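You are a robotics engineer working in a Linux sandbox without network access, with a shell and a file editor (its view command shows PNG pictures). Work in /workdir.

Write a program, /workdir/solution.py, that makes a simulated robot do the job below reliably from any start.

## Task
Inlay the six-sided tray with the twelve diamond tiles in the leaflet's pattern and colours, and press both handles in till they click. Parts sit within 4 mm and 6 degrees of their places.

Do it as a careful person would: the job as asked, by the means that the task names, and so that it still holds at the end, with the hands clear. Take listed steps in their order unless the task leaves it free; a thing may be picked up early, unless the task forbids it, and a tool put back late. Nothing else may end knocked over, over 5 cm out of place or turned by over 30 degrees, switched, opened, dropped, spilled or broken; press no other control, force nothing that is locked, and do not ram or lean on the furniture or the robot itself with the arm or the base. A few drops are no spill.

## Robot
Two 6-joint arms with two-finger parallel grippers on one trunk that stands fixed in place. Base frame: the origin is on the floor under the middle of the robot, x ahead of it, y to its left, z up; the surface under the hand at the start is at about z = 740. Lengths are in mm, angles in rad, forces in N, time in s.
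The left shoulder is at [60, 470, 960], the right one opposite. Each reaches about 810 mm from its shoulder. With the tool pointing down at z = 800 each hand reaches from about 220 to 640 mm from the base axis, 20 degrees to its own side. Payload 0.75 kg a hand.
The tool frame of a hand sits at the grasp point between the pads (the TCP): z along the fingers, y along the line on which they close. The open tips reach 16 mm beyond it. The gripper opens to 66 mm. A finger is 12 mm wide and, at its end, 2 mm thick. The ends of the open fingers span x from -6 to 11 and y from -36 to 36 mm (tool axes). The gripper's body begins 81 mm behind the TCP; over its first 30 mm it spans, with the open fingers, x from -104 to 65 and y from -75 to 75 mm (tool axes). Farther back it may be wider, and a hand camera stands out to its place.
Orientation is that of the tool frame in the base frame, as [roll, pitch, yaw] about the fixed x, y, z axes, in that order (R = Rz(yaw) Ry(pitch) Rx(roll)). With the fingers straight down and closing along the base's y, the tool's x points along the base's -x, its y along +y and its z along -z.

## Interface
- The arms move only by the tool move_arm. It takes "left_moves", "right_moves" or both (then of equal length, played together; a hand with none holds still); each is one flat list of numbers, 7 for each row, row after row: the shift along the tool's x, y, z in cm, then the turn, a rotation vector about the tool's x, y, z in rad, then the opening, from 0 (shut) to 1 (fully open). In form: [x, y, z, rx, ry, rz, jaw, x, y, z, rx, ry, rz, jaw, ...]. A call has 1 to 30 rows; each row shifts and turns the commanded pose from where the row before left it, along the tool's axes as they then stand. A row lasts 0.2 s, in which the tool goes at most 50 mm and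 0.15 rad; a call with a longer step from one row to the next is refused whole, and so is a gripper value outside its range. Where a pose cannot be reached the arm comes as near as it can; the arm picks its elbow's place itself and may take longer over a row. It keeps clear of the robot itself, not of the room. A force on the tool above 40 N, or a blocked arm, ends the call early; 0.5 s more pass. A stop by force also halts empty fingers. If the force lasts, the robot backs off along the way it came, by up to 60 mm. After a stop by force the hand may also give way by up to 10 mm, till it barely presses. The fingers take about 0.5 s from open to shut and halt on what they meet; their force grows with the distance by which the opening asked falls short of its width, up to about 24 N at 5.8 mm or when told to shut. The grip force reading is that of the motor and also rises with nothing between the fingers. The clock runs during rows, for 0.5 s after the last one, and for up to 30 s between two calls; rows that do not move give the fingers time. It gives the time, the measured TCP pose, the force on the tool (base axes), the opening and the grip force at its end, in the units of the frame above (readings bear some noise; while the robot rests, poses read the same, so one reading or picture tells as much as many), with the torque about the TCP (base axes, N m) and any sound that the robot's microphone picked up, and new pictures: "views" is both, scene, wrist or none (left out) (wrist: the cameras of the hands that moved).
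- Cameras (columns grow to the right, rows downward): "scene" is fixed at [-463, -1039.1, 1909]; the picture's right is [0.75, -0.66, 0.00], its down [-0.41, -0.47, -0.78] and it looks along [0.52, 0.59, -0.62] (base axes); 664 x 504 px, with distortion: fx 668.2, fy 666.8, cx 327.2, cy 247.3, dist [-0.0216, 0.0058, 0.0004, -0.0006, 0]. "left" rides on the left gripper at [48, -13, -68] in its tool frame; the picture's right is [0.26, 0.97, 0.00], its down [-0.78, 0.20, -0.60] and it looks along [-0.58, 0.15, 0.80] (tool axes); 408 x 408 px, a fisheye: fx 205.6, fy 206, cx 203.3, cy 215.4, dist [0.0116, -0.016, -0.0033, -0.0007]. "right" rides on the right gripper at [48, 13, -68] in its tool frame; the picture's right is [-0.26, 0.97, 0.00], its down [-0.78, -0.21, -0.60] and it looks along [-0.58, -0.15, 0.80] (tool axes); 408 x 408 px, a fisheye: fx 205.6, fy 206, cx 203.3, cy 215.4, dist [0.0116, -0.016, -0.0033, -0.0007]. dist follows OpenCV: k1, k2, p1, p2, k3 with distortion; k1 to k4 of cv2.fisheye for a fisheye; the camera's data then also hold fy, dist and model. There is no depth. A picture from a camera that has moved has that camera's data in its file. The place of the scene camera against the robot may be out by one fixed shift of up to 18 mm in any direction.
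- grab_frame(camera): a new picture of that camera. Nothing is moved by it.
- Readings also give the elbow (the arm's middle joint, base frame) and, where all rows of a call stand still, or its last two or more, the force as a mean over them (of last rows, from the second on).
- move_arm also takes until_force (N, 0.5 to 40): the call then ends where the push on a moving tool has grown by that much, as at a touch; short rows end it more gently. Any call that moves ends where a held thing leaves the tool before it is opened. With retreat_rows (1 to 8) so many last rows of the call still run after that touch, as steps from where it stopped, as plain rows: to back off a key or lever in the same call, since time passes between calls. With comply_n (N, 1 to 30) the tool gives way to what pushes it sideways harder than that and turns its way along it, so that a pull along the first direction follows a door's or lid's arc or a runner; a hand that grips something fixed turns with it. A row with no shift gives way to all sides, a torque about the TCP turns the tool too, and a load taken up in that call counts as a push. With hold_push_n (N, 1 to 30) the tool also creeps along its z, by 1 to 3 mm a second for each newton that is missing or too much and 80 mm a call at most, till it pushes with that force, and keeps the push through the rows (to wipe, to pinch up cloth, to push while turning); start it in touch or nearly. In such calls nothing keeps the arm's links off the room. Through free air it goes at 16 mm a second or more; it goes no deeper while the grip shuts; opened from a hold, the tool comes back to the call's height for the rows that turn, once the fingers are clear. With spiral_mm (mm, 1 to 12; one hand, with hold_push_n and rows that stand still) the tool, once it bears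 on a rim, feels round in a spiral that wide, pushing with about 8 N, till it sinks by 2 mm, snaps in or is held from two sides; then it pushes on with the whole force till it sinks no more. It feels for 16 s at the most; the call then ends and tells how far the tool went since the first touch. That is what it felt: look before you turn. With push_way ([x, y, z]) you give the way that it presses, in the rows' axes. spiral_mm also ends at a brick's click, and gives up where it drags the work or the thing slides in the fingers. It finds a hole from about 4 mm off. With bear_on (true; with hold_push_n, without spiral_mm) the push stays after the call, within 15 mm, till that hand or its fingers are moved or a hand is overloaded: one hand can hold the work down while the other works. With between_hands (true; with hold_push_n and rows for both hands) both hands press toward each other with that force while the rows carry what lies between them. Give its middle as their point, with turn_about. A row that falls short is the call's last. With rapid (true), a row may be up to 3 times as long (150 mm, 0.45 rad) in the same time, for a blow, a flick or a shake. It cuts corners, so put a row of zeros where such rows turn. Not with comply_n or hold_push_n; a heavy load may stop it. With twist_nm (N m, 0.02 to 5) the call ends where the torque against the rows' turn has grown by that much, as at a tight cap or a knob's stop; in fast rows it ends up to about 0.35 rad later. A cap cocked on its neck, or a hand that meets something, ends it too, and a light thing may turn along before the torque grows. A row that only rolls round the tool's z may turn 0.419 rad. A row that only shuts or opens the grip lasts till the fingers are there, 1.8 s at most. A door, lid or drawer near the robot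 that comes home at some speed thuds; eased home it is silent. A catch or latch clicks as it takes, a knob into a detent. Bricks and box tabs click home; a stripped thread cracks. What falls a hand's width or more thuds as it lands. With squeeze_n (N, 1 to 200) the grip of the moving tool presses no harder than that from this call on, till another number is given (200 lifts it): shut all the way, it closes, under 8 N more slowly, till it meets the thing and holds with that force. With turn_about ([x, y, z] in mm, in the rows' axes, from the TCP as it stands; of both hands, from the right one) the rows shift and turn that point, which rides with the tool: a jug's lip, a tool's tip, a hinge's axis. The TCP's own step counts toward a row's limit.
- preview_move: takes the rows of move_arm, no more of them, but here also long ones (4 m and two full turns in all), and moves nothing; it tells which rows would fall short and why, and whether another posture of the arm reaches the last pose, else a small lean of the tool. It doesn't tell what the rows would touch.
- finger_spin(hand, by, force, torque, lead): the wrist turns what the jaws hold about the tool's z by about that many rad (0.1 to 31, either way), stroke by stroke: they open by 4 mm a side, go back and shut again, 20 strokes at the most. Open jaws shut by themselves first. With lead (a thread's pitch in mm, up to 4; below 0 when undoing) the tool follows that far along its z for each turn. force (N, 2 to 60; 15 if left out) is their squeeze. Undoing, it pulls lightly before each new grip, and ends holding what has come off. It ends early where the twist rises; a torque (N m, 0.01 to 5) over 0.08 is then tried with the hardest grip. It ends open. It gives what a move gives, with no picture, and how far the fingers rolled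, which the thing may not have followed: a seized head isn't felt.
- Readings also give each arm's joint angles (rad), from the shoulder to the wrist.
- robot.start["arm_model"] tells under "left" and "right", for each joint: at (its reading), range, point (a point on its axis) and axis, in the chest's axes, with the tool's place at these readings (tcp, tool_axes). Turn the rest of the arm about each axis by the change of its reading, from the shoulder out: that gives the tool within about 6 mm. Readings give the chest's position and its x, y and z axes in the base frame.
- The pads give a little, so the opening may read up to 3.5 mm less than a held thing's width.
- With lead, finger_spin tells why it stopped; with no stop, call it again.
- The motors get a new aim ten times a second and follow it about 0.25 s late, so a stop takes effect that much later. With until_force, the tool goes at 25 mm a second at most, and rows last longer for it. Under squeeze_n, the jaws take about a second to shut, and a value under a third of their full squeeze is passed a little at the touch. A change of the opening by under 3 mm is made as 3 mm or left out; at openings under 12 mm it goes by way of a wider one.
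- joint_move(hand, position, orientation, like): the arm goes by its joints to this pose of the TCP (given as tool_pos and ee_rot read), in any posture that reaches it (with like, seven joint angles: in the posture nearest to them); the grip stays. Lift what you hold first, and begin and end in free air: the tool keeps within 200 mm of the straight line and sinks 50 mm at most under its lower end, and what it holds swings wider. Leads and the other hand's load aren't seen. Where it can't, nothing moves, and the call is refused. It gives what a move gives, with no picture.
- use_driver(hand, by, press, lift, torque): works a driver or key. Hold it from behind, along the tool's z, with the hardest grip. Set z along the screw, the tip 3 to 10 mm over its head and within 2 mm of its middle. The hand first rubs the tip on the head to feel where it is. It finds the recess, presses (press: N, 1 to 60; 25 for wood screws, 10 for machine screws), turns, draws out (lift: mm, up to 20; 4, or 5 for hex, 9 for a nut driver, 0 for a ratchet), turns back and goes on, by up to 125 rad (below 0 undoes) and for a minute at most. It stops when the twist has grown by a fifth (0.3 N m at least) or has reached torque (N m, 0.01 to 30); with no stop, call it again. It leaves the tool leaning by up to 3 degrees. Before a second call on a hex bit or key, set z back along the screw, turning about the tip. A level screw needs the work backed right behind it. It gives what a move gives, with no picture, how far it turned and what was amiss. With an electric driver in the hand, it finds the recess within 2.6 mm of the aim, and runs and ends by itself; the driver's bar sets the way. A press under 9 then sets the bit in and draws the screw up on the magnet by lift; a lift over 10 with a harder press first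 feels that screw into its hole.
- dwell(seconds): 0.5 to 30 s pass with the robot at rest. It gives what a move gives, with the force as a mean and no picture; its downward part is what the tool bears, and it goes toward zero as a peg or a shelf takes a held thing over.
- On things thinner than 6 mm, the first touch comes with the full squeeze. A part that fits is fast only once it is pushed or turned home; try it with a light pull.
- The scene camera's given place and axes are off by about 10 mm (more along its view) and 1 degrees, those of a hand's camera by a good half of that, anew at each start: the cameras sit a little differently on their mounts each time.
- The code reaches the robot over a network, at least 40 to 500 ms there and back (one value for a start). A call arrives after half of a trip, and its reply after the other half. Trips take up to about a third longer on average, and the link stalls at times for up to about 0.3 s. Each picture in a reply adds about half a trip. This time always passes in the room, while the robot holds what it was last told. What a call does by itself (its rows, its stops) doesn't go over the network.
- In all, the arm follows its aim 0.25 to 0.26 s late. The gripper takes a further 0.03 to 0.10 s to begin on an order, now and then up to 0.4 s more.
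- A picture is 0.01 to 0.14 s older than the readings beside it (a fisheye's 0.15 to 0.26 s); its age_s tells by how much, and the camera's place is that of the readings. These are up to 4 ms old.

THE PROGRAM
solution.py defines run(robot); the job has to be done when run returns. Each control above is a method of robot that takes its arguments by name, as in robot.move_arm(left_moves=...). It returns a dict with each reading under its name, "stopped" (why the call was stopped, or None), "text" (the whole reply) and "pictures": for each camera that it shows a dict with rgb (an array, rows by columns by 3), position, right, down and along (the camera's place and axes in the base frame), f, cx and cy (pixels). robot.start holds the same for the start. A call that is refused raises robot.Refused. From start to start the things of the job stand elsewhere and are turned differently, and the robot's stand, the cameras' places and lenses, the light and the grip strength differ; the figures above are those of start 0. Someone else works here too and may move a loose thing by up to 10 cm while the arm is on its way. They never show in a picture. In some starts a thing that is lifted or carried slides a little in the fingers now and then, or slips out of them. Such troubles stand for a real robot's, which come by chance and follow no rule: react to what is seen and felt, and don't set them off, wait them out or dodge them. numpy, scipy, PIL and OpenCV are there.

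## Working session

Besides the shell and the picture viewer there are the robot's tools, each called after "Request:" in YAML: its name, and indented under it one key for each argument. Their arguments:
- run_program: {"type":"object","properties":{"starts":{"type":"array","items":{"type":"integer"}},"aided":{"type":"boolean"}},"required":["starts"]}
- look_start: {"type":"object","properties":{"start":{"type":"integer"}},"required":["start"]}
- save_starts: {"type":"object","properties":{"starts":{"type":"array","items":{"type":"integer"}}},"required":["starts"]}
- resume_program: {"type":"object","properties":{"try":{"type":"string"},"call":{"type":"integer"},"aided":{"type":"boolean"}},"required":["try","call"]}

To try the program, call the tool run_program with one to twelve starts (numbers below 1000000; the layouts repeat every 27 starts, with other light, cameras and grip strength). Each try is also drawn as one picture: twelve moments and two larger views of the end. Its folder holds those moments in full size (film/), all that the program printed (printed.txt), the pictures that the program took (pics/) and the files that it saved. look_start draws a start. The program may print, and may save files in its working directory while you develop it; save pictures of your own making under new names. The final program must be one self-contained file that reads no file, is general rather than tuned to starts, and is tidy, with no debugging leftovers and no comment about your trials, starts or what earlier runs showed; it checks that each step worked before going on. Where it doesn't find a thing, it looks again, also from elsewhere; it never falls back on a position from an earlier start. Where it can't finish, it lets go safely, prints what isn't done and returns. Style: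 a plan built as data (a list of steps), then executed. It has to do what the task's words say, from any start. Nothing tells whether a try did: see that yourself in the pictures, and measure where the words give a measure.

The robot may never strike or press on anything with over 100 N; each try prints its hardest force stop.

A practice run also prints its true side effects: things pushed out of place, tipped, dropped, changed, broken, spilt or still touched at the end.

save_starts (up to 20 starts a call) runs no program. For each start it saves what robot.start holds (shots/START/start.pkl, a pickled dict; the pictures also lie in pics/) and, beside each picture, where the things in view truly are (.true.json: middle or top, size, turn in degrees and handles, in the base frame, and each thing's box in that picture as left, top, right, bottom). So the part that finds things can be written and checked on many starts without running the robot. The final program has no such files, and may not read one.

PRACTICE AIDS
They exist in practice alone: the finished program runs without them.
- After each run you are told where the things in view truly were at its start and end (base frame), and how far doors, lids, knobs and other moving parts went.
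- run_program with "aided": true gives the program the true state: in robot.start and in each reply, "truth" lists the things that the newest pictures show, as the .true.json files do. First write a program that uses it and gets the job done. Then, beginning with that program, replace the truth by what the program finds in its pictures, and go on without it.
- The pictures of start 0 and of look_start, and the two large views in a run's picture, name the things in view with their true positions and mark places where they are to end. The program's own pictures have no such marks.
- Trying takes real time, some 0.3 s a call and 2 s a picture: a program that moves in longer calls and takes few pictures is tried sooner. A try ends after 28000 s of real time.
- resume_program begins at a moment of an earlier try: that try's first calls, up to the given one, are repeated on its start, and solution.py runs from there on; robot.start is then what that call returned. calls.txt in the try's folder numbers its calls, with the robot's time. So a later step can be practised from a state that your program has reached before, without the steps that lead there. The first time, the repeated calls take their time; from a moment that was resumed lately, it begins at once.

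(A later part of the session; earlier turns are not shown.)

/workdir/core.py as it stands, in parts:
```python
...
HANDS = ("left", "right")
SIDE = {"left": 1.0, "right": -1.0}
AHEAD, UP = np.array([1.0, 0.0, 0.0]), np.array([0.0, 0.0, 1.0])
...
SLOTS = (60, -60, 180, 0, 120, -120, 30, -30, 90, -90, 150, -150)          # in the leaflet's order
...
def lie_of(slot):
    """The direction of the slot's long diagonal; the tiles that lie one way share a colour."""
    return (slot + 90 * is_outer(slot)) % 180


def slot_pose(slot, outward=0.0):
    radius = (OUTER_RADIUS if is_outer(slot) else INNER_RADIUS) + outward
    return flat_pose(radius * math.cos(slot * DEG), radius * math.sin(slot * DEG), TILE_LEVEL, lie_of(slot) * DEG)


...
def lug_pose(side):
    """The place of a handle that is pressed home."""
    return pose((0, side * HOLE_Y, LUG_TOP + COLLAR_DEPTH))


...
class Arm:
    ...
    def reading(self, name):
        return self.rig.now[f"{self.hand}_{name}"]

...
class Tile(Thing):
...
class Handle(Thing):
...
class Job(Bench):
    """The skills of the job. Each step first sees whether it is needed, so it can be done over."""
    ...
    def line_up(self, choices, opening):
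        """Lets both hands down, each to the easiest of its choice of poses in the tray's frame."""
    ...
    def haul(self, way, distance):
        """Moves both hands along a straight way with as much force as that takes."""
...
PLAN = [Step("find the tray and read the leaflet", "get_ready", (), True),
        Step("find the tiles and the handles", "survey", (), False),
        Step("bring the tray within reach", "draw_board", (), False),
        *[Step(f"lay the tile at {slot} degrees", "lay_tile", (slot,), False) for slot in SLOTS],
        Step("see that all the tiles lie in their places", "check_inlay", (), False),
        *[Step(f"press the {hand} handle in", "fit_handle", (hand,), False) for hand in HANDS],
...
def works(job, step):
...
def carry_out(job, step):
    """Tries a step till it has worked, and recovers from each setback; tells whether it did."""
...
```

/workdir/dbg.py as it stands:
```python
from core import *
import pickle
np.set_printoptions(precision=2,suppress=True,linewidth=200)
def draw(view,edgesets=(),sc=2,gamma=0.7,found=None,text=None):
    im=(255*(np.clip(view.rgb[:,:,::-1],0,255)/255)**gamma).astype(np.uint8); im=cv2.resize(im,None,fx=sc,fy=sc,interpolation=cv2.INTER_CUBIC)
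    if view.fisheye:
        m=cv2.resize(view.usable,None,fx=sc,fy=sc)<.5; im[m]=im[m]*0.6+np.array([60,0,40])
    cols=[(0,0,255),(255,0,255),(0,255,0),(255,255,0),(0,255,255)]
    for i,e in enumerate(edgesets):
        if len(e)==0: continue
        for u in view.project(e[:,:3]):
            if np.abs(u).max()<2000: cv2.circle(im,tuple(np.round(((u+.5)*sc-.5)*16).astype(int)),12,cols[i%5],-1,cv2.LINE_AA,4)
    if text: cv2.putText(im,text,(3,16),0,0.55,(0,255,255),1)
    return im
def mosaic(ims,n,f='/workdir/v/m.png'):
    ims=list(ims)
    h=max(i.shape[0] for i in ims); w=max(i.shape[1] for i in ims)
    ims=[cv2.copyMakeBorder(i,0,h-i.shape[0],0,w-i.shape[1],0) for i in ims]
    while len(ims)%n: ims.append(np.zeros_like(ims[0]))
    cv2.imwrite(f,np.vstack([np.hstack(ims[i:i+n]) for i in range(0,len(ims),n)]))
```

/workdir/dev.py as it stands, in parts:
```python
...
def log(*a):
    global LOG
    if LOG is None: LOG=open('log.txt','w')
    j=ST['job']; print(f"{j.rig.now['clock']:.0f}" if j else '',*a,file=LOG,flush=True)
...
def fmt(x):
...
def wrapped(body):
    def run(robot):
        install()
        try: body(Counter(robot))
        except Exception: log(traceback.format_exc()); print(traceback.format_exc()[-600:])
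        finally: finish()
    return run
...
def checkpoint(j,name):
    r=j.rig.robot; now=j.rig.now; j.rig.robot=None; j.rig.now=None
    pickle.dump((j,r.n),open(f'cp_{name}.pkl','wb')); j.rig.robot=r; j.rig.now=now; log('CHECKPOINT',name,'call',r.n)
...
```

View /workdir/v/ends055.png

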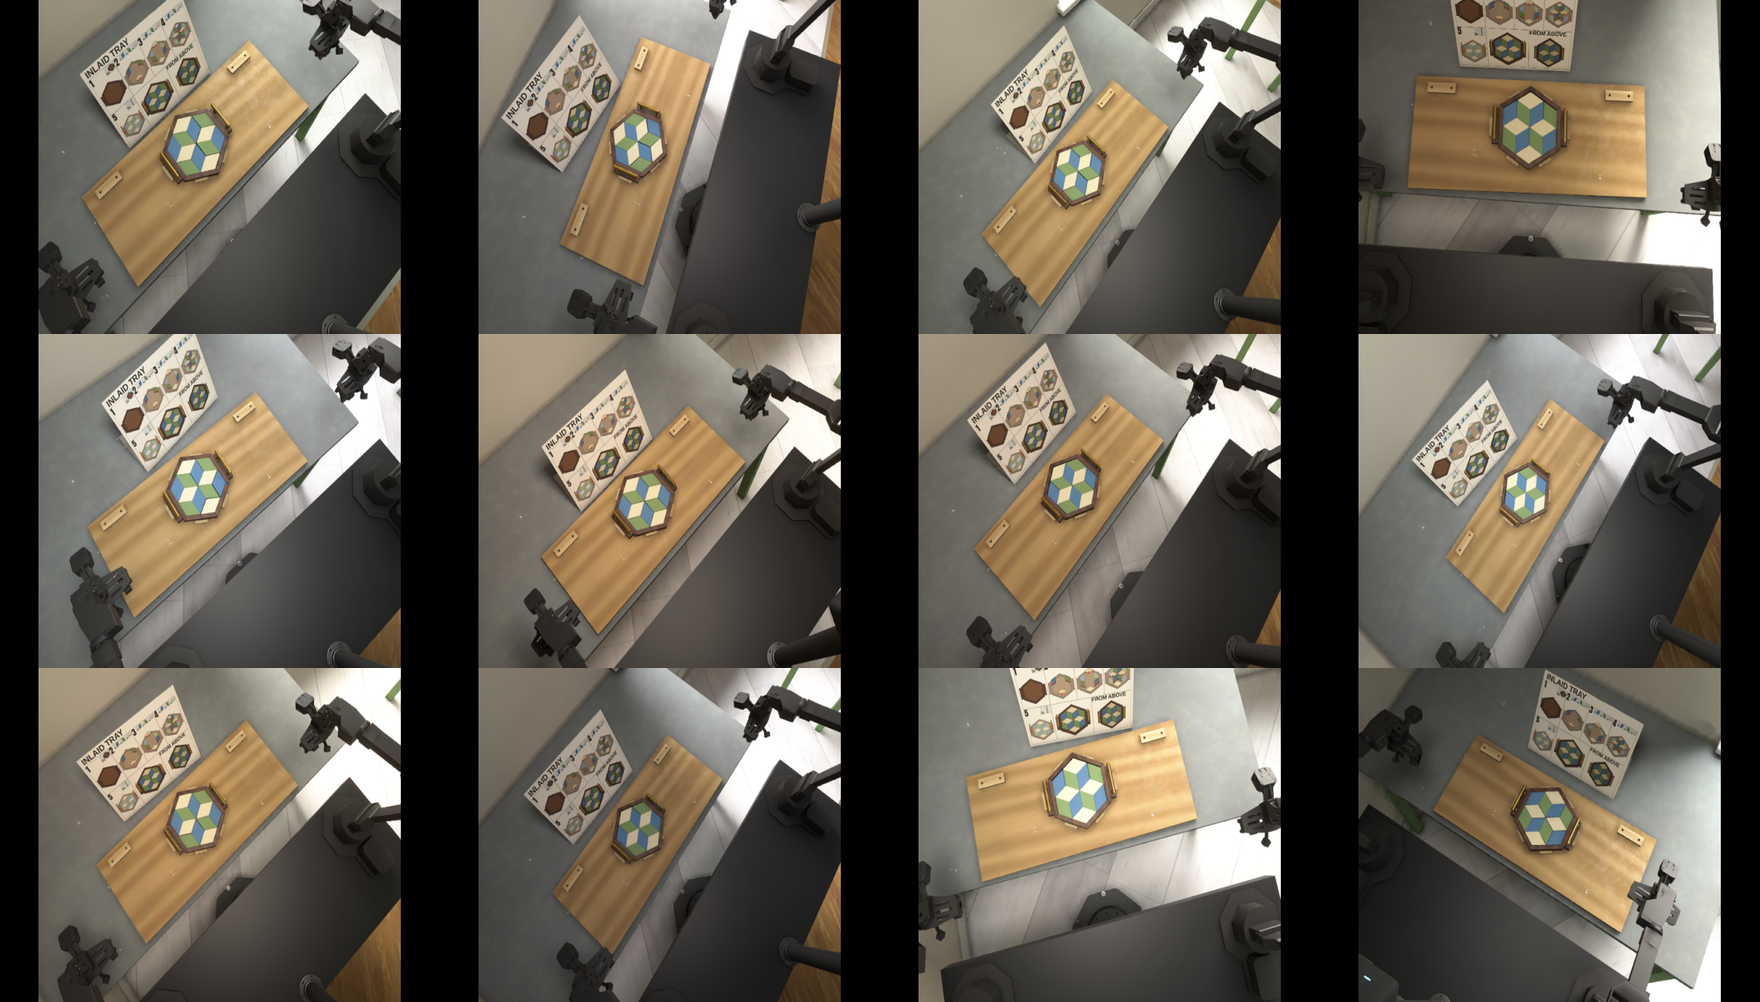

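```bash
cd /workdir && cp solution.py final_054.py && cp -r src src_v48 && cat dev.py | head -90 && tail -45 runs/055_start267/calls.txt | cut -c1-150
```

```text
"""dev harness: traces calls, saves views"""
import sys,os,pickle,time,traceback,functools,types
import core
from core import *
import dbg
LOG=None; ST=dict(n=0,views=[],job=None,truth={})
def log(*a):
    global LOG
    if LOG is None: LOG=open('log.txt','w')
    j=ST['job']; print(f"{j.rig.now['clock']:.0f}" if j else '',*a,file=LOG,flush=True)
core.log=log
def fp(T): return f"({T[0,3]:.1f},{T[1,3]:.1f},{T[2,3]:.1f} y{yaw_of(T)/DEG:.1f} t{math.acos(min(1,abs(T[2,2])))/DEG:.1f})"
def fmt(x):
    if isinstance(x,Thing): return f"{x.stuff}{fp(x.T)}"
    if isinstance(x,Arm): return x.hand[0].upper()
    if isinstance(x,Carry):
        H=x.thing.T@x.grip.T; return f"<{x.cost:.2f} {fmt(x.thing)} {fmt(x.arm)} w{x.grip.width:.0f}/{x.grip.opening} c{x.grip.cost:.2f} tool-tilt{math.acos(-H[2,2])/DEG:.0f} ->{fp(x.goal)}>"
    if isinstance(x,Fit): return f"fit{fp(x.T)} {x.met}/{x.sought}"
    if isinstance(x,View): return f"view{getattr(x,'n','')}"
    if isinstance(x,np.ndarray): return fp(x) if x.shape==(4,4) else str(np.round(x,1).tolist()) if x.size<13 else 'arr'
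    if isinstance(x,(list,tuple)): return '['+' '.join(fmt(y) for y in x[:6])+']'
    if isinstance(x,(float,np.floating)): return f'{x:.2f}'
    if isinstance(x,(Bench,Rig,Ways,Relief,dict)): return ''
    return str(x)
DEPTH=[0]
def trace(owner,name,enter=False,args=True):
    f=getattr(owner,name)
    @functools.wraps(f)
    def g(*a,**k):
        s=' '.join(fmt(x) for x in a) if args else ''
        if enter: log(' '*DEPTH[0]+'>',name,s)
        DEPTH[0]+=1; t=time.process_time()
        try: r=f(*a,**k)
        except Exception as e:
            DEPTH[0]-=1; log(' '*DEPTH[0]+'!',name,repr(e)); raise
        DEPTH[0]-=1; t=time.process_time()-t
        if not enter or r is not None: log(' '*DEPTH[0]+'<',name,'' if enter else s,'=',fmt(r),f'[{t:.1f}s]' if t>1 else '')
        return r
    setattr(owner,name,g)
def install(verbose=True):
    look=Arm.look
    def look2(self):
        v=look(self); v.n=ST['n']; ST['n']+=1; v.truth=self.rig.now.get('truth'); v.drawn=[]; ST['views'].append(v)
        if len(ST['views'])>8: ST['views'][-9]=pack(ST['views'][-9])
        return v
    Arm.look=look2
    fe=core.fit_edges
    def fe2(views,edges,T,info,reaches,solids=(),judge=None,start=None):
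        f=fe(views,edges,T,info,reaches,solids,judge,start); v=views[0]
        if hasattr(v,'drawn'):
            rows=edges(apply(inv(f.T),v.T[:3,3])) if callable(edges) else edges
            rows=shown_edges(v,moved_edges(rows,f.T),solids(f.T) if callable(solids) else solids)
            v.drawn.append((v.project(rows[:,:3]) if len(rows) else np.zeros((0,2)),f.met,f.sought,'tray' if edges is TRAY_EDGES else 'thing'))
        return f
    core.fit_edges=fe2
    ft=core.fit_tray
    def ft2(rig,view,solids,starts=()):
        view.tray_args=(rig.tray,rig.sighting(view)[1],np.array([s for s in solids if len(s)==6],np.float32),view.T.copy()); return ft(rig,view,solids,starts)
    core.fit_tray=ft2
    init=Bench.__init__
    def init2(self,robot): init(self,robot); ST['job']=self
    Bench.__init__=init2
    call=Rig.call
    def call2(self,name,**k):
        r=call(self,name,**k)
        if r.get('stopped'): log('STOP',r['stopped'])
        for l in r.get('text','').split('\n'):
            if any(w in l.lower() for w in('snap','click','thud','sound','heard','crack')): log('SOUND',l[:200])
        return r
    Rig.call=call2
    cg=Bench.check_grip
    def cg2(self,view):
        g=view.arm.grip; ld=view.arm.load; view.grip_args=(ld.stuff,g,np.array([x for x in self.hiding(ld,view.arm.tool()[:3,3]) if len(x)==6],np.float32),view.T.copy()); cg(self,view); d=offset(inv(view.arm.grip),inv(g)); log(' '*DEPTH[0]+' grip',fmt(view),'shift(tool)',d[:3].round(1),'turn',(d[3:]/DEG).round(1),view.drawn[0][1:3],len(view.drawn),max(x[1:3] for x in view.drawn),'w',view.width)
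    Bench.check_grip=cg2
    lf=Rig.learn_from
    def lf2(self,view,fit):
        d=offset(fit.T,self.tray); log(' '*DEPTH[0]+' tray',fmt(view),fit.met,fit.sought,d[:3].round(1),(d[3:]/DEG).round(2)); lf(self,view,fit)
    Rig.learn_from=lf2
    rf=Bench.refind
    def rf2(self,thing,view):
        T=thing.T; r=rf(self,thing,view); d=offset(thing.T,T); log(' '*DEPTH[0]+' refind',fmt(view),fmt(thing),r,view.drawn[-1][1:3],d[:3].round(1),(d[3:]/DEG).round(1)); return r
    Bench.refind=rf2
    go=Arm.go
    def go2(self,T,pace=30.0,free=True,via=(),push=(0,0,0)):
        q0,c0,lag0,t0=self.q.copy(),inverse(self.hand,self.command),self.lag.copy(),self.rig.now['clock']; qg=self.solver()(T)
        m=go(self,T,pace,free,via,push)
        ST.setdefault('lagrec',[]).append(dict(hand=self.hand,free=free,pace=pace,via=len(via),push=np.array(push),q0=q0,c0=c0,qg=qg,q1=self.q.copy(),c1=inverse(self.hand,self.command),way=self.way.copy(),lag=lag0,effort=self.effort.copy(),t0=t0,t1=self.rig.now['clock'],miss=m,load=bool(self.load),F=np.r_[self.reading('wrist_force'),self.reading('moment')]))
        if pace<=10 or not free: log(' '*DEPTH[0]+' go',fmt(self),fp(T),'miss',m[:3].round(1),(m[3:]/DEG).round(1),'F',self.reading('wrist_force'),*(['push',np.round(push,0)] if np.any(push) else []))
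        return m
    Arm.go=go2
690 1401.5 s move_arm
691 1406.3 s move_arm
692 1411.1 s move_arm
693 1411.9 s move_arm
694 1415.1 s move_arm
695 1415.9 s move_arm
696 1419.3 s move_arm
697 1420.1 s move_arm
698 1424.5 s move_arm
699 1425.2 s move_arm
700 1427.0 s move_arm
701 1428.6 s move_arm
702 1430.3 s move_arm
703 1434.9 s move_arm
704 1435.7 s move_arm
705 1437.3 s move_arm
706 1438.6 s move_arm
707 1440.4 s move_arm
708 1442.3 s move_arm
709 1444.1 s move_arm
710 1446.1 s move_arm
711 1448.0 s move_arm
712 1449.8 s move_arm
713 1451.6 s move_arm
714 1453.5 s move_arm
715 1455.3 s move_arm
716 1457.2 s move_arm
717 1459.0 s move_arm
718 1461.0 s move_arm
719 1463.0 s move_arm
720 1465.0 s move_arm
721 1466.9 s move_arm
722 1468.9 s move_arm
723 1470.8 s move_arm
724 1473.0 s move_arm
725 1474.7 s move_arm
726 1476.9 s move_arm
727 1478.1 s move_arm
728 1480.6 s move_arm
729 1483.2 s move_arm
730 1487.2 s move_arm
731 1492.2 s move_arm
732 1493.0 s move_arm
733 1494.3 s move_arm
734 1498.9 s move_arm
```

```bash
cd /workdir && sed -n 726,797p core.py && sed -n 824,935p core.py
```

```text
# ---------------------------------------------------------------- driving the arms

JOINT_SIGN = {"left": np.array([-1, 1, 1, -1, 1, -1]), "right": np.ones(6)}
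CAMERA_MOUNT = {"left": pose((43.5, -12.65, -68.0), rot((-0.5448, -0.4189, 1.2639))),
                "right": pose((43.5, 12.6, -67.5), rot((-0.4491, -0.5835, 1.7592)))}
# A joint rests off its command by its sag under load, and trails it by its friction.
JOINT_SAG = np.array([0, 22, 9, 0, 1.5, 0]) / 1000
JOINT_TRAIL = np.array([4.5, 12, 6, 2, 2.5, 4]) / 1000
JOINT_GIVE = np.array([14, 3.5, 5, 12.5, 11, 30]) / 1e6             # rad for each N mm
JOINT_SLACK = np.array([0.6, 0.8, 1.2, 1.5, 1.5, 3.0]) / 1000       # misses too small to chase
LAG_DOUBT = np.r_[np.array([2, 10, 8, 2, 3, 2]) / 1000, 0.4 * JOINT_TRAIL]      # of the sag and of the trail
SCATTER = np.r_[[0.5] * 3, [0.005] * 3]                             # each move ends so far off its command

# The errors of an arm's readings: of its joints, of the hand on the wrist, of the shoulder's
# place, and a remainder at the hand that holds only near the present posture.
JOINTS, HAND, BASE, LOCAL = (slice(k, k + 6) for k in range(0, 24, 6))
ERROR_SIZE = np.r_[np.array([1.5, 0.8, 0.8, 3, 2, 2]) * DEG, [1.5] * 3, [0.6 * DEG] * 3,
                   [4] * 3, [1.2 * DEG] * 3, [0.9] * 3, [0.3 * DEG] * 3]
TRAY_GUESS = np.array([520.0, 25.0, BOARD_TOP])
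FINGERTIP_OFFSET = np.array([3.8, 0, -0.5, 0, 0, 0])


class Trouble(Exception):
    """A step did not work out."""


class Arm:
    """One arm, steered by its joints so that their friction can be allowed for."""

    def __init__(self, rig, hand, first):
        self.rig, self.hand, self.side = rig, hand, SIDE[hand]
        self.part = slice(first, first + len(ERROR_SIZE))
        self.mount, self.tint = CAMERA_MOUNT[hand], None
        self.lag, self.lag_doubt, self.way = np.r_[JOINT_SAG, JOINT_TRAIL], np.diag(LAG_DOUBT ** 2), np.zeros(6)
        self.load, self.grip = None, None           # what the hand holds, and how
        self.jaw, self.q = JAW_OPEN, self.read_joints()
        self.shunned = []                           # poses at which the present step has met trouble
        self.lose_track()

    def reading(self, name):
        return self.rig.now[f"{self.hand}_{name}"]

    def read_joints(self):
        """The joint readings, sharpened by the reading of the tool's pose."""
        q = np.array(self.reading("joint angles"))[[0, 1, 3, 4, 5, 6]] * JOINT_SIGN[self.hand]
        read = pose(self.reading("tool_pos"), Rotation.from_euler("xyz", self.reading("ee_rot")).as_matrix())
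        scale = 1 / np.r_[[0.25] * 3, [0.0007] * 3]
        J, miss = jacobian(self.hand, q) * scale[:, None], offset(read, forward(self.hand, q)) * scale
        return q + np.linalg.solve(J.T @ J + np.eye(6) / 0.0005 ** 2, J.T @ miss)

    def note_readings(self):
        q = self.read_joints()
        self.rig.fade(slice(self.part.start + LOCAL.start, self.part.stop), ERROR_SIZE[LOCAL],
                      math.exp(-np.linalg.norm(q - self.q) / 0.6))
        self.q = q

    def errors(self):
        """The joints' errors, and those of the base and the hand as transforms."""
        x, at = self.rig.state[self.part], pose(shoulder(self.hand))
        return x[JOINTS], nudged(at, x[BASE]) @ inv(at), nudged(np.eye(4), x[HAND] + x[LOCAL] + FINGERTIP_OFFSET)

    def tool(self, q=None):
        """Where the hand truly is at these joint readings."""
        joints, base, hand = self.errors()
        return base @ forward(self.hand, (self.q if q is None else q) + joints) @ hand

    def solver(self):
        """A function that gives the joint readings at which the hand truly has a pose."""
        joints, base, hand = self.errors()
        base, hand = inv(base), inv(hand)
        return lambda T: inverse(self.hand, base @ T @ hand, 0.19) - joints

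        self.command, self.effort = forward(self.hand, q), np.zeros(6)
        self.rig.call("joint_move", hand=self.hand, position=self.command[:3, 3].tolist(),
                      orientation=Rotation.from_matrix(self.command[:3, :3]).as_euler("xyz").tolist(),
                      like=np.insert(q * JOINT_SIGN[self.hand], 2, 0).tolist())
        self.synced = not self.rig.now["stopped"]

    def path_between(self, origin, goal, pace):
        """Postures, one a row, that ease the hand to the goal with its height changing evenly."""
        start, end = forward(self.hand, origin), forward(self.hand, goal)
        length = max(np.linalg.norm(end[:3, 3] - start[:3, 3]), 330 * np.abs(goal - origin).max())
        count, path = math.ceil(1.5 * length / pace) + 1, []
        for t in np.arange(1, count + 1) / count:
            t = t * t * (3 - 2 * t)
            q = origin + t * (goal - origin)
            T = forward(self.hand, q)
            T[2, 3] = start[2, 3] + t * (end[2, 3] - start[2, 3])
            level = inverse(self.hand, T)
            path.append(level if np.abs(level - q).max() < 0.35 else q)
        return path

    def rows_to(self, end):
        """The rows that take the commanded pose to this one, in the steps that the robot accepts."""
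        shift, turn = apart(end, self.command)
        rows, count = [], math.ceil(max(shift / 48, turn * DEG / 0.145, 1))
        for left in range(count, 0, -1):
            step = inv(self.command) @ end
            shift, turn = (step[:3, 3] / left).round(1), (rotvec(step[:3, :3]) / left).round(4)
            rows.append([*(shift / 10), *turn, self.jaw / JAW_OPEN])
            self.command = self.command @ pose(shift, rot(turn))
        return rows

    def rows_along(self, path, effort):
        """The rows that lead the joints through these postures, each pushed by its lag and a growing effort."""
        rows, last, self.way = [], self.q.copy(), np.zeros(6)
        for q, self.effort in zip(path, np.linspace(self.effort, effort, len(path) + 1)[1:]):
            turning = np.abs(q - last) > JOINT_SLACK
            self.way[turning] = np.sign(q - last)[turning]
            last[turning] = q[turning]
            rows += self.rows_to(forward(self.hand, q - self.lag[:6] + self.way * self.lag[6:] + self.effort))
        return rows

    def still_row(self):
        return [0, 0, 0, 0, 0, 0, self.jaw / JAW_OPEN]

    def learn_lag(self, moved):
        """Takes up how far off their commands the joints just driven came to rest."""
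        self.lag_doubt += np.diag(LAG_DOUBT ** 2 * min(0.01 + moved, 1.0) * np.repeat([1, 0.3], 6))
        miss, driven = self.q - inverse(self.hand, self.command), self.way != 0
        scatter = np.linalg.solve(jacobian(self.hand, self.q), np.diag(SCATTER))
        noise = scatter @ scatter.T
        noise = (noise + np.diag(0.3 * noise.diagonal() + 1e-6))[driven][:, driven]
        H = np.c_[np.eye(6), -np.diag(self.way)][driven]
        if np.isfinite(miss).all():
            gain = self.lag_doubt @ H.T @ np.linalg.inv(H @ self.lag_doubt @ H.T + noise)
            self.lag += gain @ (miss[driven] - H @ self.lag)
            self.lag_doubt -= gain @ H @ self.lag_doubt
            self.lag[6:] = np.clip(self.lag[6:], 0.3 * JOINT_TRAIL, 1.8 * JOINT_TRAIL)

    def rows_for(self, T, pace, via=(), push=(0, 0, 0)):
        """The rows that take the hand to a true pose, where its fingertips are to bring the force push to bear."""
        if not self.reaches([*via, T]).all():
            raise Trouble(f"a pose is beyond the {self.hand} arm's reach")
        postures = [self.q, *self.solver()(np.array([*via, T]))]
        path = [q for origin, goal in zip(postures, postures[1:]) for q in self.path_between(origin, goal, pace)]
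        tips = apply(forward(self.hand, path[-1]), TIP * UP)
        return self.rows_along(path, JOINT_GIVE * (np.asarray(push) @ jacobian(self.hand, path[-1], tips)[:3]))

    def go(self, T, pace=30.0, free=True, via=(), push=(0, 0, 0)):
        """Moves the hand to a true pose and tells by what nudge it misses it. Lags are learnt from free moves."""
        origin = self.q
        self.rig.play({self: self.rows_for(T, pace, via, push)})
        if free:
            self.learn_lag(np.linalg.norm(self.q - origin))
        return offset(T, self.tool())

    def shun(self):
        self.shunned.append(self.tool())

    def troubles_near(self, poses):
        """How many of the shunned poses each of these is like."""
        return sum((np.linalg.norm(poses[..., :2, 3] - T[:2, 3], axis=-1) < 45)
                   & ((poses[..., :3, :3] * T[:3, :3]).sum((-1, -2)) > 1 + 2 * math.cos(12 * DEG))
                   for T in self.shunned)

    def open(self, width=JAW_OPEN):
        """Has the empty fingers open to this width with the next move."""
        if self.load:
            raise Trouble(f"the {self.hand} hand is not free")
        self.jaw = width

    def set_jaw(self, width):
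        self.jaw = float(np.clip(width, 0, JAW_OPEN))
        self.rig.play({self: [self.still_row()]})
        return self.reading("width")

    def look(self):
        """A new picture from the hand's camera, without the parts that the hand takes up."""
        picture = self.rig.play({self: []}, views="wrist")["pictures"].get(self.hand)
        view = View(picture or self.rig.robot.grab_frame(camera=self.hand)["pictures"][self.hand])
        view.arm, view.q, view.width = self, self.q.copy(), self.reading("width")
        self.frame(view)
        return view

    def frame(self, view):
        """Gives a view its pose by what is now known of the arm."""
        view.T = self.tool(view.q) @ self.mount
        self.frame_mask(view)

    def frame_mask(self, view):
        view.usable = view.lit.copy()
        view.usable[345:] = 0
        for part in both_fingers(FINGER_END, view.width) + both_fingers(FINGER_ROOT, view.width):
```

```bash
cd /workdir && sed -n 90,140p dev.py; grep -n "def play" -A32 core.py; cat > dev_push.py <<'EOF'
import sys; sys.path.insert(0,'/workdir')
from dev import *
def state(robot,tag):
    tr=robot.grab_frame(camera='scene').get('truth'); tr=tr['things'] if isinstance(tr,dict) else tr
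    tray=[t for t in tr if 'tray' in t['name']]; board=[t for t in tr if 'board' in t['name']]
    c=np.array(tray[0]['centre']) if tray else np.zeros(3)
    log('TRUTH',tag,[(t['centre'],t['yaw'],t['tilt']) for t in tray+board],'cream x',sorted(float(t['centre'][0]-c[0]) for t in tr if 'cream' in t['name']),
        'mean',np.round(np.mean([np.array(t['centre'])-c for t in tr if 'tile' in t['name']],0),2),'handles',[(np.array(t['centre'])-c).tolist() for t in tr if 'handle' in t['name']])
def body(robot):
    j=Job(robot); state(robot,'start'); carry_out(j,PLAN[0]); j.first_place=np.array([595.,-25,755])
    checkpoint(j,'p')
    j.line_up(lug_pushes,0); state(robot,'lined')
    play=j.rig.play
    def play2(*a,**k):
        r=play(*a,**k); state(robot,str([a.reading('wrist_force') for a in j.arms])); return r
    j.rig.play=play2
    j.haul(AHEAD,60)
run=wrapped(body)
EOF
cp dev_push.py solution.py
```

```text
    Arm.go=go2
    for n in('get_ready','survey','study','find_tray','pick','put_down','lay_tile','fetch','start_peg','pegs_of','sweep_peg','press_home','shove','set_tile','draw_board','return_board','review_inlay','fit_handle','clear_away','drag'): trace(Job if n in Job.__dict__ else Bench,n,True,n!='fetch')
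    for o,n in((Arm,'set_jaw'),): trace(o,n)
    for o,n in((core,'fit_mount'),(core,'read_leaflet'),(core,'spot_tray'),(Ways,'relay'),(Bench,'locate')): trace(o,n,args=False)
def pack(v):
    if isinstance(v,dict): return v
    f=f'views/{v.n}.npz'; os.makedirs('views',exist_ok=True); np.savez(f,rgb=v.rgb.astype(np.uint8),usable=np.packbits(v.usable>0))
    return dict(n=v.n,file=os.path.abspath(f),T=v.T,focal=v.focal,centre=v.centre,dist=v.dist,hand=v.arm.hand,tint=v.arm.tint,mount=v.arm.mount,width=v.width,q=v.q,drawn=v.drawn,truth=v.truth,tray=getattr(v,'tray_args',None),grip=getattr(v,'grip_args',None))
def finish():
    out=[pack(v) for v in ST['views']]
    pickle.dump(out,open('views.pkl','wb'))
    j=ST['job']; pickle.dump(ST.get('lagrec',[]),open('lagrec.pkl','wb'))
    for t in j.things:
        if isinstance(t,Tile) and t.home is not None:
            d=offset(twin_near(t.kept,slot_pose(t.home)),slot_pose(t.home)); r=rot_z(-t.home*DEG)@d[:3]; log('FINAL',t.home,t.stuff,'out,side,z',r.round(1),(d[3:]/DEG).round(1))
def truth(j,name='handle'):
    r=j.rig.robot.grab_frame(camera='scene'); T=r.get('truth') or []
    if isinstance(T,dict): T=T.get('things',[])
    log('TRUTH',[(x['name'][:9],x['centre'],x['yaw'],x['tilt']) for x in T if name in x['name'] or 'tray' in x['name']])
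def wrapped(body):
    def run(robot):
        install()
        try: body(Counter(robot))
        except Exception: log(traceback.format_exc()); print(traceback.format_exc()[-600:])
        finally: finish()
    return run
class Counter:
    """counts robot calls so that a run can be resumed from a checkpoint"""
    def __init__(s,r,n=0): s.__dict__.update(r=r,n=n)
    def __getattr__(s,k):
        a=getattr(s.r,k)
        if k in('Refused','start') or not callable(a): return a
        def f(*x,**y):
            s.__dict__['n']+=1; return a(*x,**y)
        return f
def checkpoint(j,name):
    r=j.rig.robot; now=j.rig.now; j.rig.robot=None; j.rig.now=None
    pickle.dump((j,r.n),open(f'cp_{name}.pkl','wb')); j.rig.robot=r; j.rig.now=now; log('CHECKPOINT',name,'call',r.n)
def restore(robot,path):
    j,n=pickle.load(open('/workdir/runs/'+path,'rb')); robot.__dict__['n']=n; j.rig.robot=robot; j.rig.now=robot.start; ST['job']=j; return j

def full(robot,only=None,job=None):
    j=job or Job(robot); und=[]
    for st in PLAN:
        if only and st.skill not in only: continue
        if st.skill in('draw_board','fit_handle') or st.arguments==(30,): checkpoint(j,st.skill+''.join(map(str,st.arguments)))
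        if not carry_out(j,st):
            und.append(st.name)
            if st.vital or len(und)>1: break
    print('UNDONE' if und else 'DONE',und); log('UNDONE' if und else 'DONE',und)
969:    def play(self, rows, **options):
970-        """Plays the rows of one arm or both, and a still one; a stop leaves the commanded poses unknown."""
971-        count = max(map(len, rows.values())) + 1
972-        rows = {arm: own + [arm.still_row()] * (count - len(own)) for arm, own in rows.items()}
973-        for first in range(0, count, 30):
974-            moves = {f"{arm.hand}_moves": np.ravel(own[first:first + 30]).tolist() for arm, own in rows.items()}
975-            if self.call("move_arm", **moves, **options)["stopped"]:
976-                for arm in self.arms:
977-                    arm.lose_track()
978-                raise Trouble(f"a move was stopped: {self.now['stopped']}")
979-        return self.now
980-
981-    @property
982-    def tray(self):
983-        x, y, yaw = self.state[:3]
984-        return flat_pose(x, y, BOARD_TOP, yaw)
985-
986-    def unsettle_tray(self, shift, turn):
987-        self.doubt[:3, :3] += np.diag(np.array([shift, shift, turn * DEG]) ** 2)
988-
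989-    def sighting(self, view):
990-        """How the tray's pose as a view gives it follows from the state, and how doubtful it is."""
991-        J = np.zeros((6, len(self.state)))
992-        J[[0, 1, 5], [0, 1, 2]] = 1
993-        J[:, view.arm.part] = -view.arm.error_effect(self.tray[:3, 3])
994-        return J, J @ self.doubt @ J.T + np.linalg.inv(spread(0.15, 0.05))
995-
996-    def learn_from(self, view, fit):
997-        """Takes up a fit of the tray that was made with the doubt that sighting gave."""
998-        J, doubt = self.sighting(view)
999-        gain = self.doubt @ J.T @ np.linalg.inv(doubt)
1000-        self.state += gain @ offset(fit.T, self.tray)
1001-        self.doubt -= gain @ (doubt - np.linalg.inv(fit.info)) @ gain.T
```

Request:
resume_program:
  try: "055_start267"
  call: 691
  aided: true

```text
start 267: the program ran to its end; ended at 1760 s after 180 calls; force stops 1, the hardest at 43 N; side effects: none; picture: runs/056_start267/film.png
truly, at the start (base frame, mm): cream diamond tile middle [409.0, 155.0, 761.0], turned -99.0 degrees; cream diamond tile middle [626.0, -257.0, 761.0], turned -95.0 degrees; cream diamond tile middle [548.0, 327.0, 761.0], turned -88.0 degrees; cream diamond tile middle [548.0, -377.0, 761.0], turned -93.0 degrees; green diamond tile middle [538.0, -257.0, 761.0], turned -95.0 degrees; green diamond tile middle [626.0, 207.0, 761.0], turned -88.0 degrees; green diamond tile middle [636.0, -377.0, 761.0], turned -93.0 degrees; green diamond tile middle [455.0, 410.0, 760.0], turned -102.0 degrees; blue diamond tile middle [636.0, 327.0, 761.0], turned -88.0 degrees; blue diamond tile middle [428.0, -234.0, 761.0], turned -114.0 degrees; blue diamond tile middle [538.0, 207.0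, 761.0], turned -86.0 degrees; blue diamond tile middle [439.0, -418.0, 761.0], turned -41.0 degrees; brass handle middle [710.0, 305.0, 781.0], turned 0.0 degrees; brass handle middle [727.0, -416.0, 762.0], turned -64.0 degrees; inlay carrying board middle [575.0, -25.0, 753.0], turned -90.0 degrees; six-sided tray middle [595.0, -25.0, 765.0], turned -90.0 degrees
truly, at the end (base frame, mm): cream diamond tile middle [482.0, -77.0, 769.0], turned -91.0 degrees; cream diamond tile middle [568.0, -31.0, 769.0], turned -91.0 degrees; cream diamond tile middle [485.0, 20.0, 769.0], turned 89.0 degrees; cream diamond tile middle [399.0, -28.0, 769.0], turned 89.0 degrees; green diamond tile middle [525.0, -103.0, 769.0], turned 29.0 degrees; green diamond tile middle [442.0, 45.0, 769.0], turned 29.0 degrees; green diamond tile middle [527.0, -6.0, 769.0], turned 30.0 degrees; green diamond tile middle [441.0, -52.0, 769.0], turned 29.0 degrees; blue diamond tile middle [442.0, -3.0, 769.0], turned 150.0 degrees; blue diamond tile middle [441.0, -102.0, 769.0], turned -31.0 degrees; blue diamond tile middle [527.0, 44.0, 769.0], turned -31.0 degrees; blue diamond tile middle [526.0, -54.0, 769.0], turned 150.0 degrees; brass handle middle [486.0, 95.0, 789.0], turned -91.0 degrees; brass handle middle [482.0, -154.0, 789.0], turned -91.0 degrees; six-sided tray middle [484.0, -29.0, 765.0], turned -91.0 degrees; inlay carrying board middle [463.0, -29.0, 753.0], turned -90.0 degrees
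find the tray and read the leaflet: the tray was not found
find the tray and read the leaflet: the tray was not found
find the tray and read the leaflet: the tray was not found
find the tray and read the leaflet: the tray was not found
find the tray and read the leaflet: the tray was not found
find the tray and read the leaflet: the tray was not found
find the tray and read the leaflet: the tray was not found
find the tray and read the leaflet: the tray was not found
find the tray and read the leaflet: the tray was not found
    ~~~~~~^^^^^^^^^^^^^^^^^^^^^^^^^^^^^^^^^^^^^^^^^^^
  File "/workdir/dev.py", line 86, in go2
    m=go(self,T,pace,free,via,push)
  File "/workdir/core.py", line 894, in go
    self.rig.play({self: self.rows_for(T, pace, via, push)})
    ~~~~~~~~~~~~~^^^^^^^^^^^^^^^^^^^^^^^^^^^^^^^^^^^^^^^^^^^
  File "/workdir/core.py", line 978, in play
    raise Trouble(f"a move was stopped: {self.now['stopped']}")
core.Trouble: a move was stopped: stopped in row 6 (left hand): the force on the tool passed its limit at 43 N (the readings are from after the stop); the commanded pose is now the measured one
```

```bash
cd /workdir && cp final_054.py solution.py && head -30 runs/056_start267/log.txt | cut -c1-260; sed -n 1452,1560p core.py
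```

```text
1406 TRUTH start [] cream x [395.0, 479.0, 481.0, 564.0] mean [479.83 -25.08 769.  ] handles [[480.0, 99.0, 789.0], [479.0, -150.0, 789.0]]
1406 > get_ready 
1415  < fit_mount  = fit(-3.9,1.2,1.8 y0.3 t0.1) 304/306 
1415  < spot_tray  = [(481.6,-20.4,750.9 y-1.9 t2.7) 0.58] 
1427  < fit_mount  = fit(-8.1,5.4,7.2 y-0.5 t0.7) 306/306 
1427  < spot_tray  = [(476.6,-28.3,759.0 y-0.9 t0.7) 0.64] 
1427  > find_tray  R
1430   < spot_tray  = [(482.3,-19.5,751.4 y-1.4 t0.1) 0.59] 
1436   < spot_tray  = [(478.9,-20.3,754.4 y-0.4 t1.9) 0.63] 
1441   < spot_tray  = [(483.5,-21.5,749.8 y-0.7 t0.9) 0.67] 
1441  ! find_tray Trouble('the tray was not found')
1441 ! get_ready Trouble('the tray was not found')
1441 > empty_hands 
1441 > get_ready 
1453  < fit_mount  = fit(-3.9,1.2,1.9 y0.3 t0.1) 300/306 
1453  < spot_tray  = [(487.9,-21.3,750.5 y-2.8 t1.8) 0.56] 
1464  < fit_mount  = fit(-8.1,5.4,7.2 y-0.5 t0.7) 306/306 
1464  < spot_tray  = [(480.0,-26.7,754.5 y-0.6 t2.4) 0.62] 
1464  > find_tray  R
1467   < spot_tray  = [(482.4,-19.1,749.9 y-0.3 t0.6) 0.59] 
1473   < spot_tray  = [(481.1,-20.7,752.8 y-1.4 t0.9) 0.63] 
1479   < spot_tray  = [(486.0,-22.7,751.4 y-0.5 t2.2) 0.64] 
1479  ! find_tray Trouble('the tray was not found')
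1479 ! get_ready Trouble('the tray was not found')
1479 > empty_hands 
1479 > get_ready 
1490  < fit_mount  = fit(-3.9,1.2,1.9 y0.2 t0.1) 297/306 
1490  < spot_tray  = [(485.4,-21.8,748.1 y-1.6 t3.1) 0.58] 
1501  < fit_mount  = fit(-8.1,5.4,7.2 y-0.5 t0.7) 304/306 
1501  < spot_tray  = [(477.5,-28.7,757.7 y-0.8 t1.6) 0.63] 
    # ---- looking

    def look(self, arm):
        """A picture, from which the grip on a held thing and the arm's errors are brought up to date."""
        view = arm.look()
        if arm.load:
            self.check_grip(view)
            self.mask(view)
        view.has_tray = self.calibrate(view)
        self.mask(view)
        return view

    def look_at(self, arm, point, distance, **manner):
        arm.open()
        self.travel(arm, self.viewpoint(arm, point, distance, **manner))
        return self.look(arm)

    def mask(self, view):
        arm = view.arm
        if arm.load:
            arm.load.T = arm.tool() @ inv(arm.grip)
            for part in arm.load.parts():
                view.cover(part)

    def calibrate(self, view, guesses=(), least_share=0.62):
        """Learns from the tray, if the view shows enough of it, where the hand is against it."""
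        tray = self.rig.tray
        solids = self.solids_near(tray[:3, 3], 200) + [placed(TILE_HALO, tile.T) for tile in self.tiles_in_tray()]
        if np.linalg.norm(view.T[:3, 3] - tray[:3, 3]) > 450:
            return False
        if len(shown_edges(view, moved_edges(TRAY_EDGES, tray), solids)) < 50:
            return False
        fit = fit_tray(self.rig, view, solids, guesses)
        if fit.share < least_share or fit.met < 40:
            return False
        self.rig.learn_from(view, fit)
        return True

    def check_grip(self, view):
        """Measures how the held thing lies in the fingers."""
        arm = view.arm
        thing, tool = arm.load, arm.tool()
        if arm.reading("width") < min(grip.width for grip in thing.GRIPS) - 5:
            raise Trouble(f"the {thing} has slipped out of the fingers")
        expected, rng = tool @ inv(arm.grip), np.random.default_rng(0)
        solids = self.hiding(thing, expected[:3, 3])

        def credible(fit):
            return thing.trusts(fit) or fit.share > 0.6 and np.less(apart(fit.T, expected), (2.5, 4)).all()

        def rank(fit):
            slip = np.dot(apart(fit.T, expected), (1.2, 0.4))
            return credible(fit), fit.merit + thing.COLOUR_WEIGHT * thing.match([view], fit.T[None])[0] - min(slip, 12)

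        def fits_from(starts):
            return [thing.fit([view], T, spread((3, 1.5, 3), 6, tool), solids=solids) for T in starts]
        fit = thing.fit([view], expected, spread((4, 1, 3), (6, 6, 3), tool), (8, 5, 3, 2, 2), solids)
        for wide in (0.6, 1.5):
            if thing.trusts(fit) and fit.share > thing.SURE_SHARE:
                break
            sizes = wide * np.array(thing.SLIP)
            guess, _ = search(lambda poses: thing.match([view], tool @ poses), [inv(arm.grip)], sizes, 400, 12)
            about_grip = scattered(np.array([inv(arm.grip)] * 24), 0.7 * sizes, rng)
            about_guess = scattered(np.array([guess] * 16), sizes * np.repeat([0.3, 0.7], 3), rng)
            fits = fits_from(tool @ np.vstack([[guess], about_grip, about_guess]))
            fits += fits_from(f.T for f in sorted(fits, key=rank)[-6:])
            fit = max(fit, *fits, key=rank)
        if not credible(fit):
            raise Trouble(f"the {thing} cannot be made out in the fingers")
        arm.grip = inv(fit.T) @ tool

    def find_tray(self, arm):
        """Looks at the tray from close by, wherever it may have got to."""
        arm.open()
        for distance, heading in ((230, -60), (260, -35), (300, -15)):
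            self.travel(arm, self.viewpoint(arm, apply(self.rig.tray, [0, 40 * arm.side, 15]), distance,
                                            heading=heading * arm.side * DEG))
            view = arm.look()
            T, _ = spot_tray(view, self.rig.tray[:3, 3], (120, 120))
            if self.calibrate(view, [T], 0.75):
                return
            self.rig.unsettle_tray(10, 2)
        raise Trouble("the tray was not found")

    def find_tray_again(self):
        self.rig.unsettle_tray(10, 2)
        self.find_tray(self.arms[0])

    def get_ready(self):
        """Measures the cameras and the arms, finds the tray and reads the leaflet."""
        rig, spots = self.rig, []
        rig.start_afresh()
        for arm in sorted(self.arms, key=lambda arm: -abs(arm.tool()[1, 3])):
            arm.sync(self.park_pose(arm))
        outlook = {arm: pose((430, 150 * arm.side, 1000), tool_axes(-30 * arm.side * DEG, 10 * DEG))
                   for arm in self.arms}
        for arm in self.arms:
            views = [arm.look()]
            for T in (shifted(outlook[arm], (-20, 130 * arm.side, 0)), outlook[arm]):
                self.travel(arm, T)
                views.append(arm.look())
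            if fit_mount(arm, views).share < 0.6:
                raise Trouble(f"the {arm.hand} hand's fingers cannot be made out")
            arm.tint = board_tint(views, TRAY_GUESS + at_height(grid_in(rectangle(-130, 130, -350, 350), 6), 0))
            spots.append(spot_tray(views[-1], TRAY_GUESS, (220, 270)))
        T, _ = max(spots, key=lambda spot: spot[1])
        rig.state[:3] = [T[0, 3], T[1, 3], wrap(yaw_of(T), math.pi)]
        rig.unsettle_tray(20, 3)
        views = []
```

```bash
cd /workdir && grep -n "^class Thing" -A42 core.py | head -70; grep -n "def note_homes" -A16 core.py; cat > dev_push.py <<'EOF'
import sys; sys.path.insert(0,'/workdir')
from dev import *
def state(robot,tag):
    tr=robot.grab_frame(camera='scene').get('truth'); tr=tr['things'] if isinstance(tr,dict) else tr
    hs=[t for t in tr if 'handle' in t['name']]; rest=[t for t in tr if 'tray' in t['name'] or 'board' in t['name']]
    tiles=[t for t in tr if 'tile' in t['name']]
    log('TRUTH',tag,'handles',[(t['centre'],t['tilt']) for t in hs],[(t['centre'],t['tilt']) for t in rest],'cream x',sorted(t['centre'][0] for t in tiles if 'cream' in t['name']),
        len(tiles),np.round(np.mean([t['centre'] for t in tiles],0),2))
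def seed(j):
    j.rig.state[:3]=[480,-25,0]; j.things=[]
    for slot in SLOTS:
        t=Tile(j.rig,{30:'green',90:'cream',150:'blue'}[lie_of(slot)],j.rig.tray@slot_pose(slot)); t.home=slot; j.things.append(t)
    for hand in HANDS:
        h=Handle(j.rig,'brass',j.rig.tray@lug_pose(SIDE[hand])); h.home=hand; j.things.append(h)
def body(robot):
    j=Job(robot); seed(j); log([fmt(t.kept) for t in j.things])
    if not works(j,PLAN[0]): return
    j.first_place=np.array([595.,-25,755])
    j.line_up(lug_pushes,0); checkpoint(j,'p'); state(robot,'lined')
    play=j.rig.play
    def play2(*a,**k):
        r=play(*a,**k); state(robot,str([a.reading('wrist_force') for a in j.arms])); return r
    j.rig.play=play2
    j.haul(AHEAD,60)
run=wrapped(body)
EOF
grep -n "def start_afresh" -A8 core.py
```

```text
1125:class Thing:
1126-    """A loose part. One that lies in the tray keeps its pose in the tray's frame."""
1127-
1128-    def __init__(self, rig, stuff, T):
1129-        self.rig, self.stuff, self.home, self.in_tray = rig, stuff, None, False
1130-        self.T, self.moves, self.shoves = T, 0, 0
1131-
1132-    @property
1133-    def T(self):
1134-        return self.rig.tray @ self.kept if self.in_tray else self.kept
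1135-
1136-    @T.setter
1137-    def T(self, T):
1138-        local = inv(self.rig.tray) @ T
1139-        self.in_tray = np.linalg.norm(local[:2, 3]) < LUG_OUT
1140-        self.kept = local if self.in_tray else T
1141-
1142-    @property
1143-    def place(self):
1144-        return self.T[:3, 3]
1145-
1146-    @property
1147-    def held(self):
1148-        return any(arm.load is self for arm in self.rig.arms)
1149-
1150-    def trusts(self, fit):
1151-        return fit.share >= self.LEAST_SHARE and fit.met >= self.LEAST_MET
1152-
1153-    def shows(self, view, T):
1154-        """Whether the view has the thing's colour at this pose."""
1155-        return agreement([view], self.stuff, apply(T, self.INSIDE)[None])[0] > -0.3
1156-
1157-    def refit(self, view, solids):
1158-        return self.fit([view], self.T, spread(4, 4), WIDE_REACHES, solids)
1159-
1160-    def on_table(self):
1161-        return (apply(self.T, self.POINTS)[:, 2] - self.RADII).min() < (TABLE_TOP + BOARD_TOP) / 2
1162-
1163-    def rests(self, relief):
1164-        return lambda poses: relief.rested(poses, self.POINTS, self.RADII)
1165-
1166-
1167-def tile_grips():
1392:    def note_homes(self):
1393-        """A tile that lies flat on the tray's floor, about in a slot, belongs there."""
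1394-        for tile in self.tiles_in_tray():
1395-            tile.home = self.slot_near(tile, 15, 20) if on_floor(tile.kept) else None
1396-
1397-    def burdens(self, thing):
1398-        """The things that lie on this one."""
1399-        points = apply(thing.T, thing.POINTS)
1400-        return [other for other in self.lying(thing) if np.linalg.norm(other.place - thing.place) < 110
1401-                and other.place[2] > thing.place[2] + 2
1402-                and (Relief(other.faces()).height(points) > thing.place[2] + 6).sum() > 3]
1403-
1404-    def arm_near(self, place):
1405-        return min(self.arms, key=lambda arm: np.linalg.norm(place - shoulder(arm.hand)))
1406-
1407-    # ---- getting about
1408-
947:    def start_afresh(self):
948-        sizes = np.r_[np.zeros(3), ERROR_SIZE, ERROR_SIZE]
949-        self.state, self.doubt = np.zeros(len(sizes)), np.diag(sizes ** 2)
950-        self.state[:2] = TRAY_GUESS[:2]
951-
952-    def fade(self, part, sizes, keep):
953-        self.state[part] *= keep
954-        self.doubt[part, :] *= keep
955-        self.doubt[:, part] *= keep
```

```bash
cd /workdir && cp dev_push.py solution.py
```

```text
(no output)
```

Request:
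resume_program:
  try: "055_start267"
  call: 691
  aided: true

```text
start 267: the program ran to its end; ended at 1466 s after 31 calls; force stops 0; side effects: inlay tray is still touched; picture: runs/057_start267/film.png
truly, at the start (base frame, mm): cream diamond tile middle [409.0, 155.0, 761.0], turned -99.0 degrees; cream diamond tile middle [626.0, -257.0, 761.0], turned -95.0 degrees; cream diamond tile middle [548.0, 327.0, 761.0], turned -88.0 degrees; cream diamond tile middle [548.0, -377.0, 761.0], turned -93.0 degrees; green diamond tile middle [538.0, -257.0, 761.0], turned -95.0 degrees; green diamond tile middle [626.0, 207.0, 761.0], turned -88.0 degrees; green diamond tile middle [636.0, -377.0, 761.0], turned -93.0 degrees; green diamond tile middle [455.0, 410.0, 760.0], turned -102.0 degrees; blue diamond tile middle [636.0, 327.0, 761.0], turned -88.0 degrees; blue diamond tile middle [428.0, -234.0, 761.0], turned -114.0 degrees; blue diamond tile middle [538.0, 207.0, 761.0], turned -86.0 degrees; blue diamond tile middle [439.0, -418.0, 761.0], turned -41.0 degrees; brass handle middle [710.0, 305.0, 781.0], turned 0.0 degrees; brass handle middle [727.0, -416.0, 762.0], turned -64.0 degrees; inlay carrying board middle [575.0, -25.0, 753.0], turned -90.0 degrees; six-sided tray middle [595.0, -25.0, 765.0], turned -90.0 degrees
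truly, at the end (base frame, mm): cream diamond tile middle [479.0, -74.0, 769.0], turned -91.0 degrees; cream diamond tile middle [564.0, -26.0, 769.0], turned -90.0 degrees; cream diamond tile middle [481.0, 24.0, 769.0], turned 90.0 degrees; cream diamond tile middle [395.0, -25.0, 769.0], turned 90.0 degrees; green diamond tile middle [522.0, -98.0, 769.0], turned 30.0 degrees; green diamond tile middle [438.0, 48.0, 769.0], turned 30.0 degrees; green diamond tile middle [523.0, -1.0, 769.0], turned 31.0 degrees; green diamond tile middle [438.0, -49.0, 769.0], turned 29.0 degrees; blue diamond tile middle [438.0, 0.0, 769.0], turned 151.0 degrees; blue diamond tile middle [437.0, -98.0, 769.0], turned -30.0 degrees; blue diamond tile middle [523.0, 48.0, 769.0], turned -30.0 degrees; blue diamond tile middle [522.0, -50.0, 769.0], turned 150.0 degrees; brass handle middle [480.0, 99.0, 789.0], turned -91.0 degrees; brass handle middle [479.0, -150.0, 789.0], turned -90.0 degrees; inlay carrying board middle [460.0, -25.0, 753.0], turned -90.0 degrees; six-sided tray middle [480.0, -25.0, 765.0], turned -90.0 degrees
Traceback (most recent call last):
  File "/workdir/dev.py", line 113, in run
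    try: body(Counter(robot))
         ~~~~^^^^^^^^^^^^^^^^
  File "solution.py", line 19, in body
    j.line_up(lug_pushes,0); checkpoint(j,'p'); state(robot,'lined')
    ~~~~~~~~~^^^^^^^^^^^^^^
  File "/workdir/core.py", line 2101, in line_up
    raise Trouble("a hand has come down on something")
core.Trouble: a hand has come down on something
```

```bash
cd /workdir && cp final_054.py solution.py && grep -v "tray view\|spot_tray\|FINAL" $(ls -d runs/057*)/log.txt | cut -c1-290
```

```text
1406 ['(42.2,73.2,20.0 y150.0 t0.0)', '(42.2,-73.2,20.0 y30.0 t0.0)', '(-84.5,0.0,20.0 y90.0 t0.0)', '(84.5,0.0,20.0 y90.0 t0.0)', '(-42.2,73.2,20.0 y30.0 t0.0)', '(-42.2,-73.2,20.0 y150.0 t0.0)', '(42.3,24.4,20.0 y30.0 t0.0)', '(42.3,-24.4,20.0 y150.0 t0.0)', '(0.0,48.8,20.0 y90.0 t0.0)',
1406 > get_ready 
1415  < fit_mount  = fit(-3.9,1.2,1.8 y0.2 t0.2) 301/306 
1427  < fit_mount  = fit(-8.1,5.4,7.2 y-0.5 t0.7) 305/306 
1427  > find_tray  R
1434  > find_tray  L
1447  < read_leaflet  = [(885.3,86.8,743.9 y11.3 t0.0)  0.27] 
1463  go L (411.1,100.3,802.8 y179.5 t27.0) miss [ 0.9  1.  -2.2] [ 0.4  0.  -0.2] F [-1.1, 3.0, 0.5]
1464  go L (411.1,100.3,792.8 y179.5 t27.0) miss [-0.9  0.8 -1. ] [0.4 0.1 0.1] F [-0.6, 0.4, 1.2]
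1466  go L (411.1,100.3,778.8 y179.5 t27.0) miss [ -1.2   1.  -11.1] [ 0.1  0.6 -0.3] F [-9.5, 10.1, 18.8]
1466 Traceback (most recent call last):
  File "/workdir/dev.py", line 113, in run
    try: body(Counter(robot))
         ~~~~^^^^^^^^^^^^^^^^
  File "solution.py", line 19, in body
    j.line_up(lug_pushes,0); checkpoint(j,'p'); state(robot,'lined')
    ~~~~~~~~~^^^^^^^^^^^^^^
  File "/workdir/core.py", line 2101, in line_up
    raise Trouble("a hand has come down on something")
core.Trouble: a hand has come down on something

1466 CPU 5 RSS 193332
```

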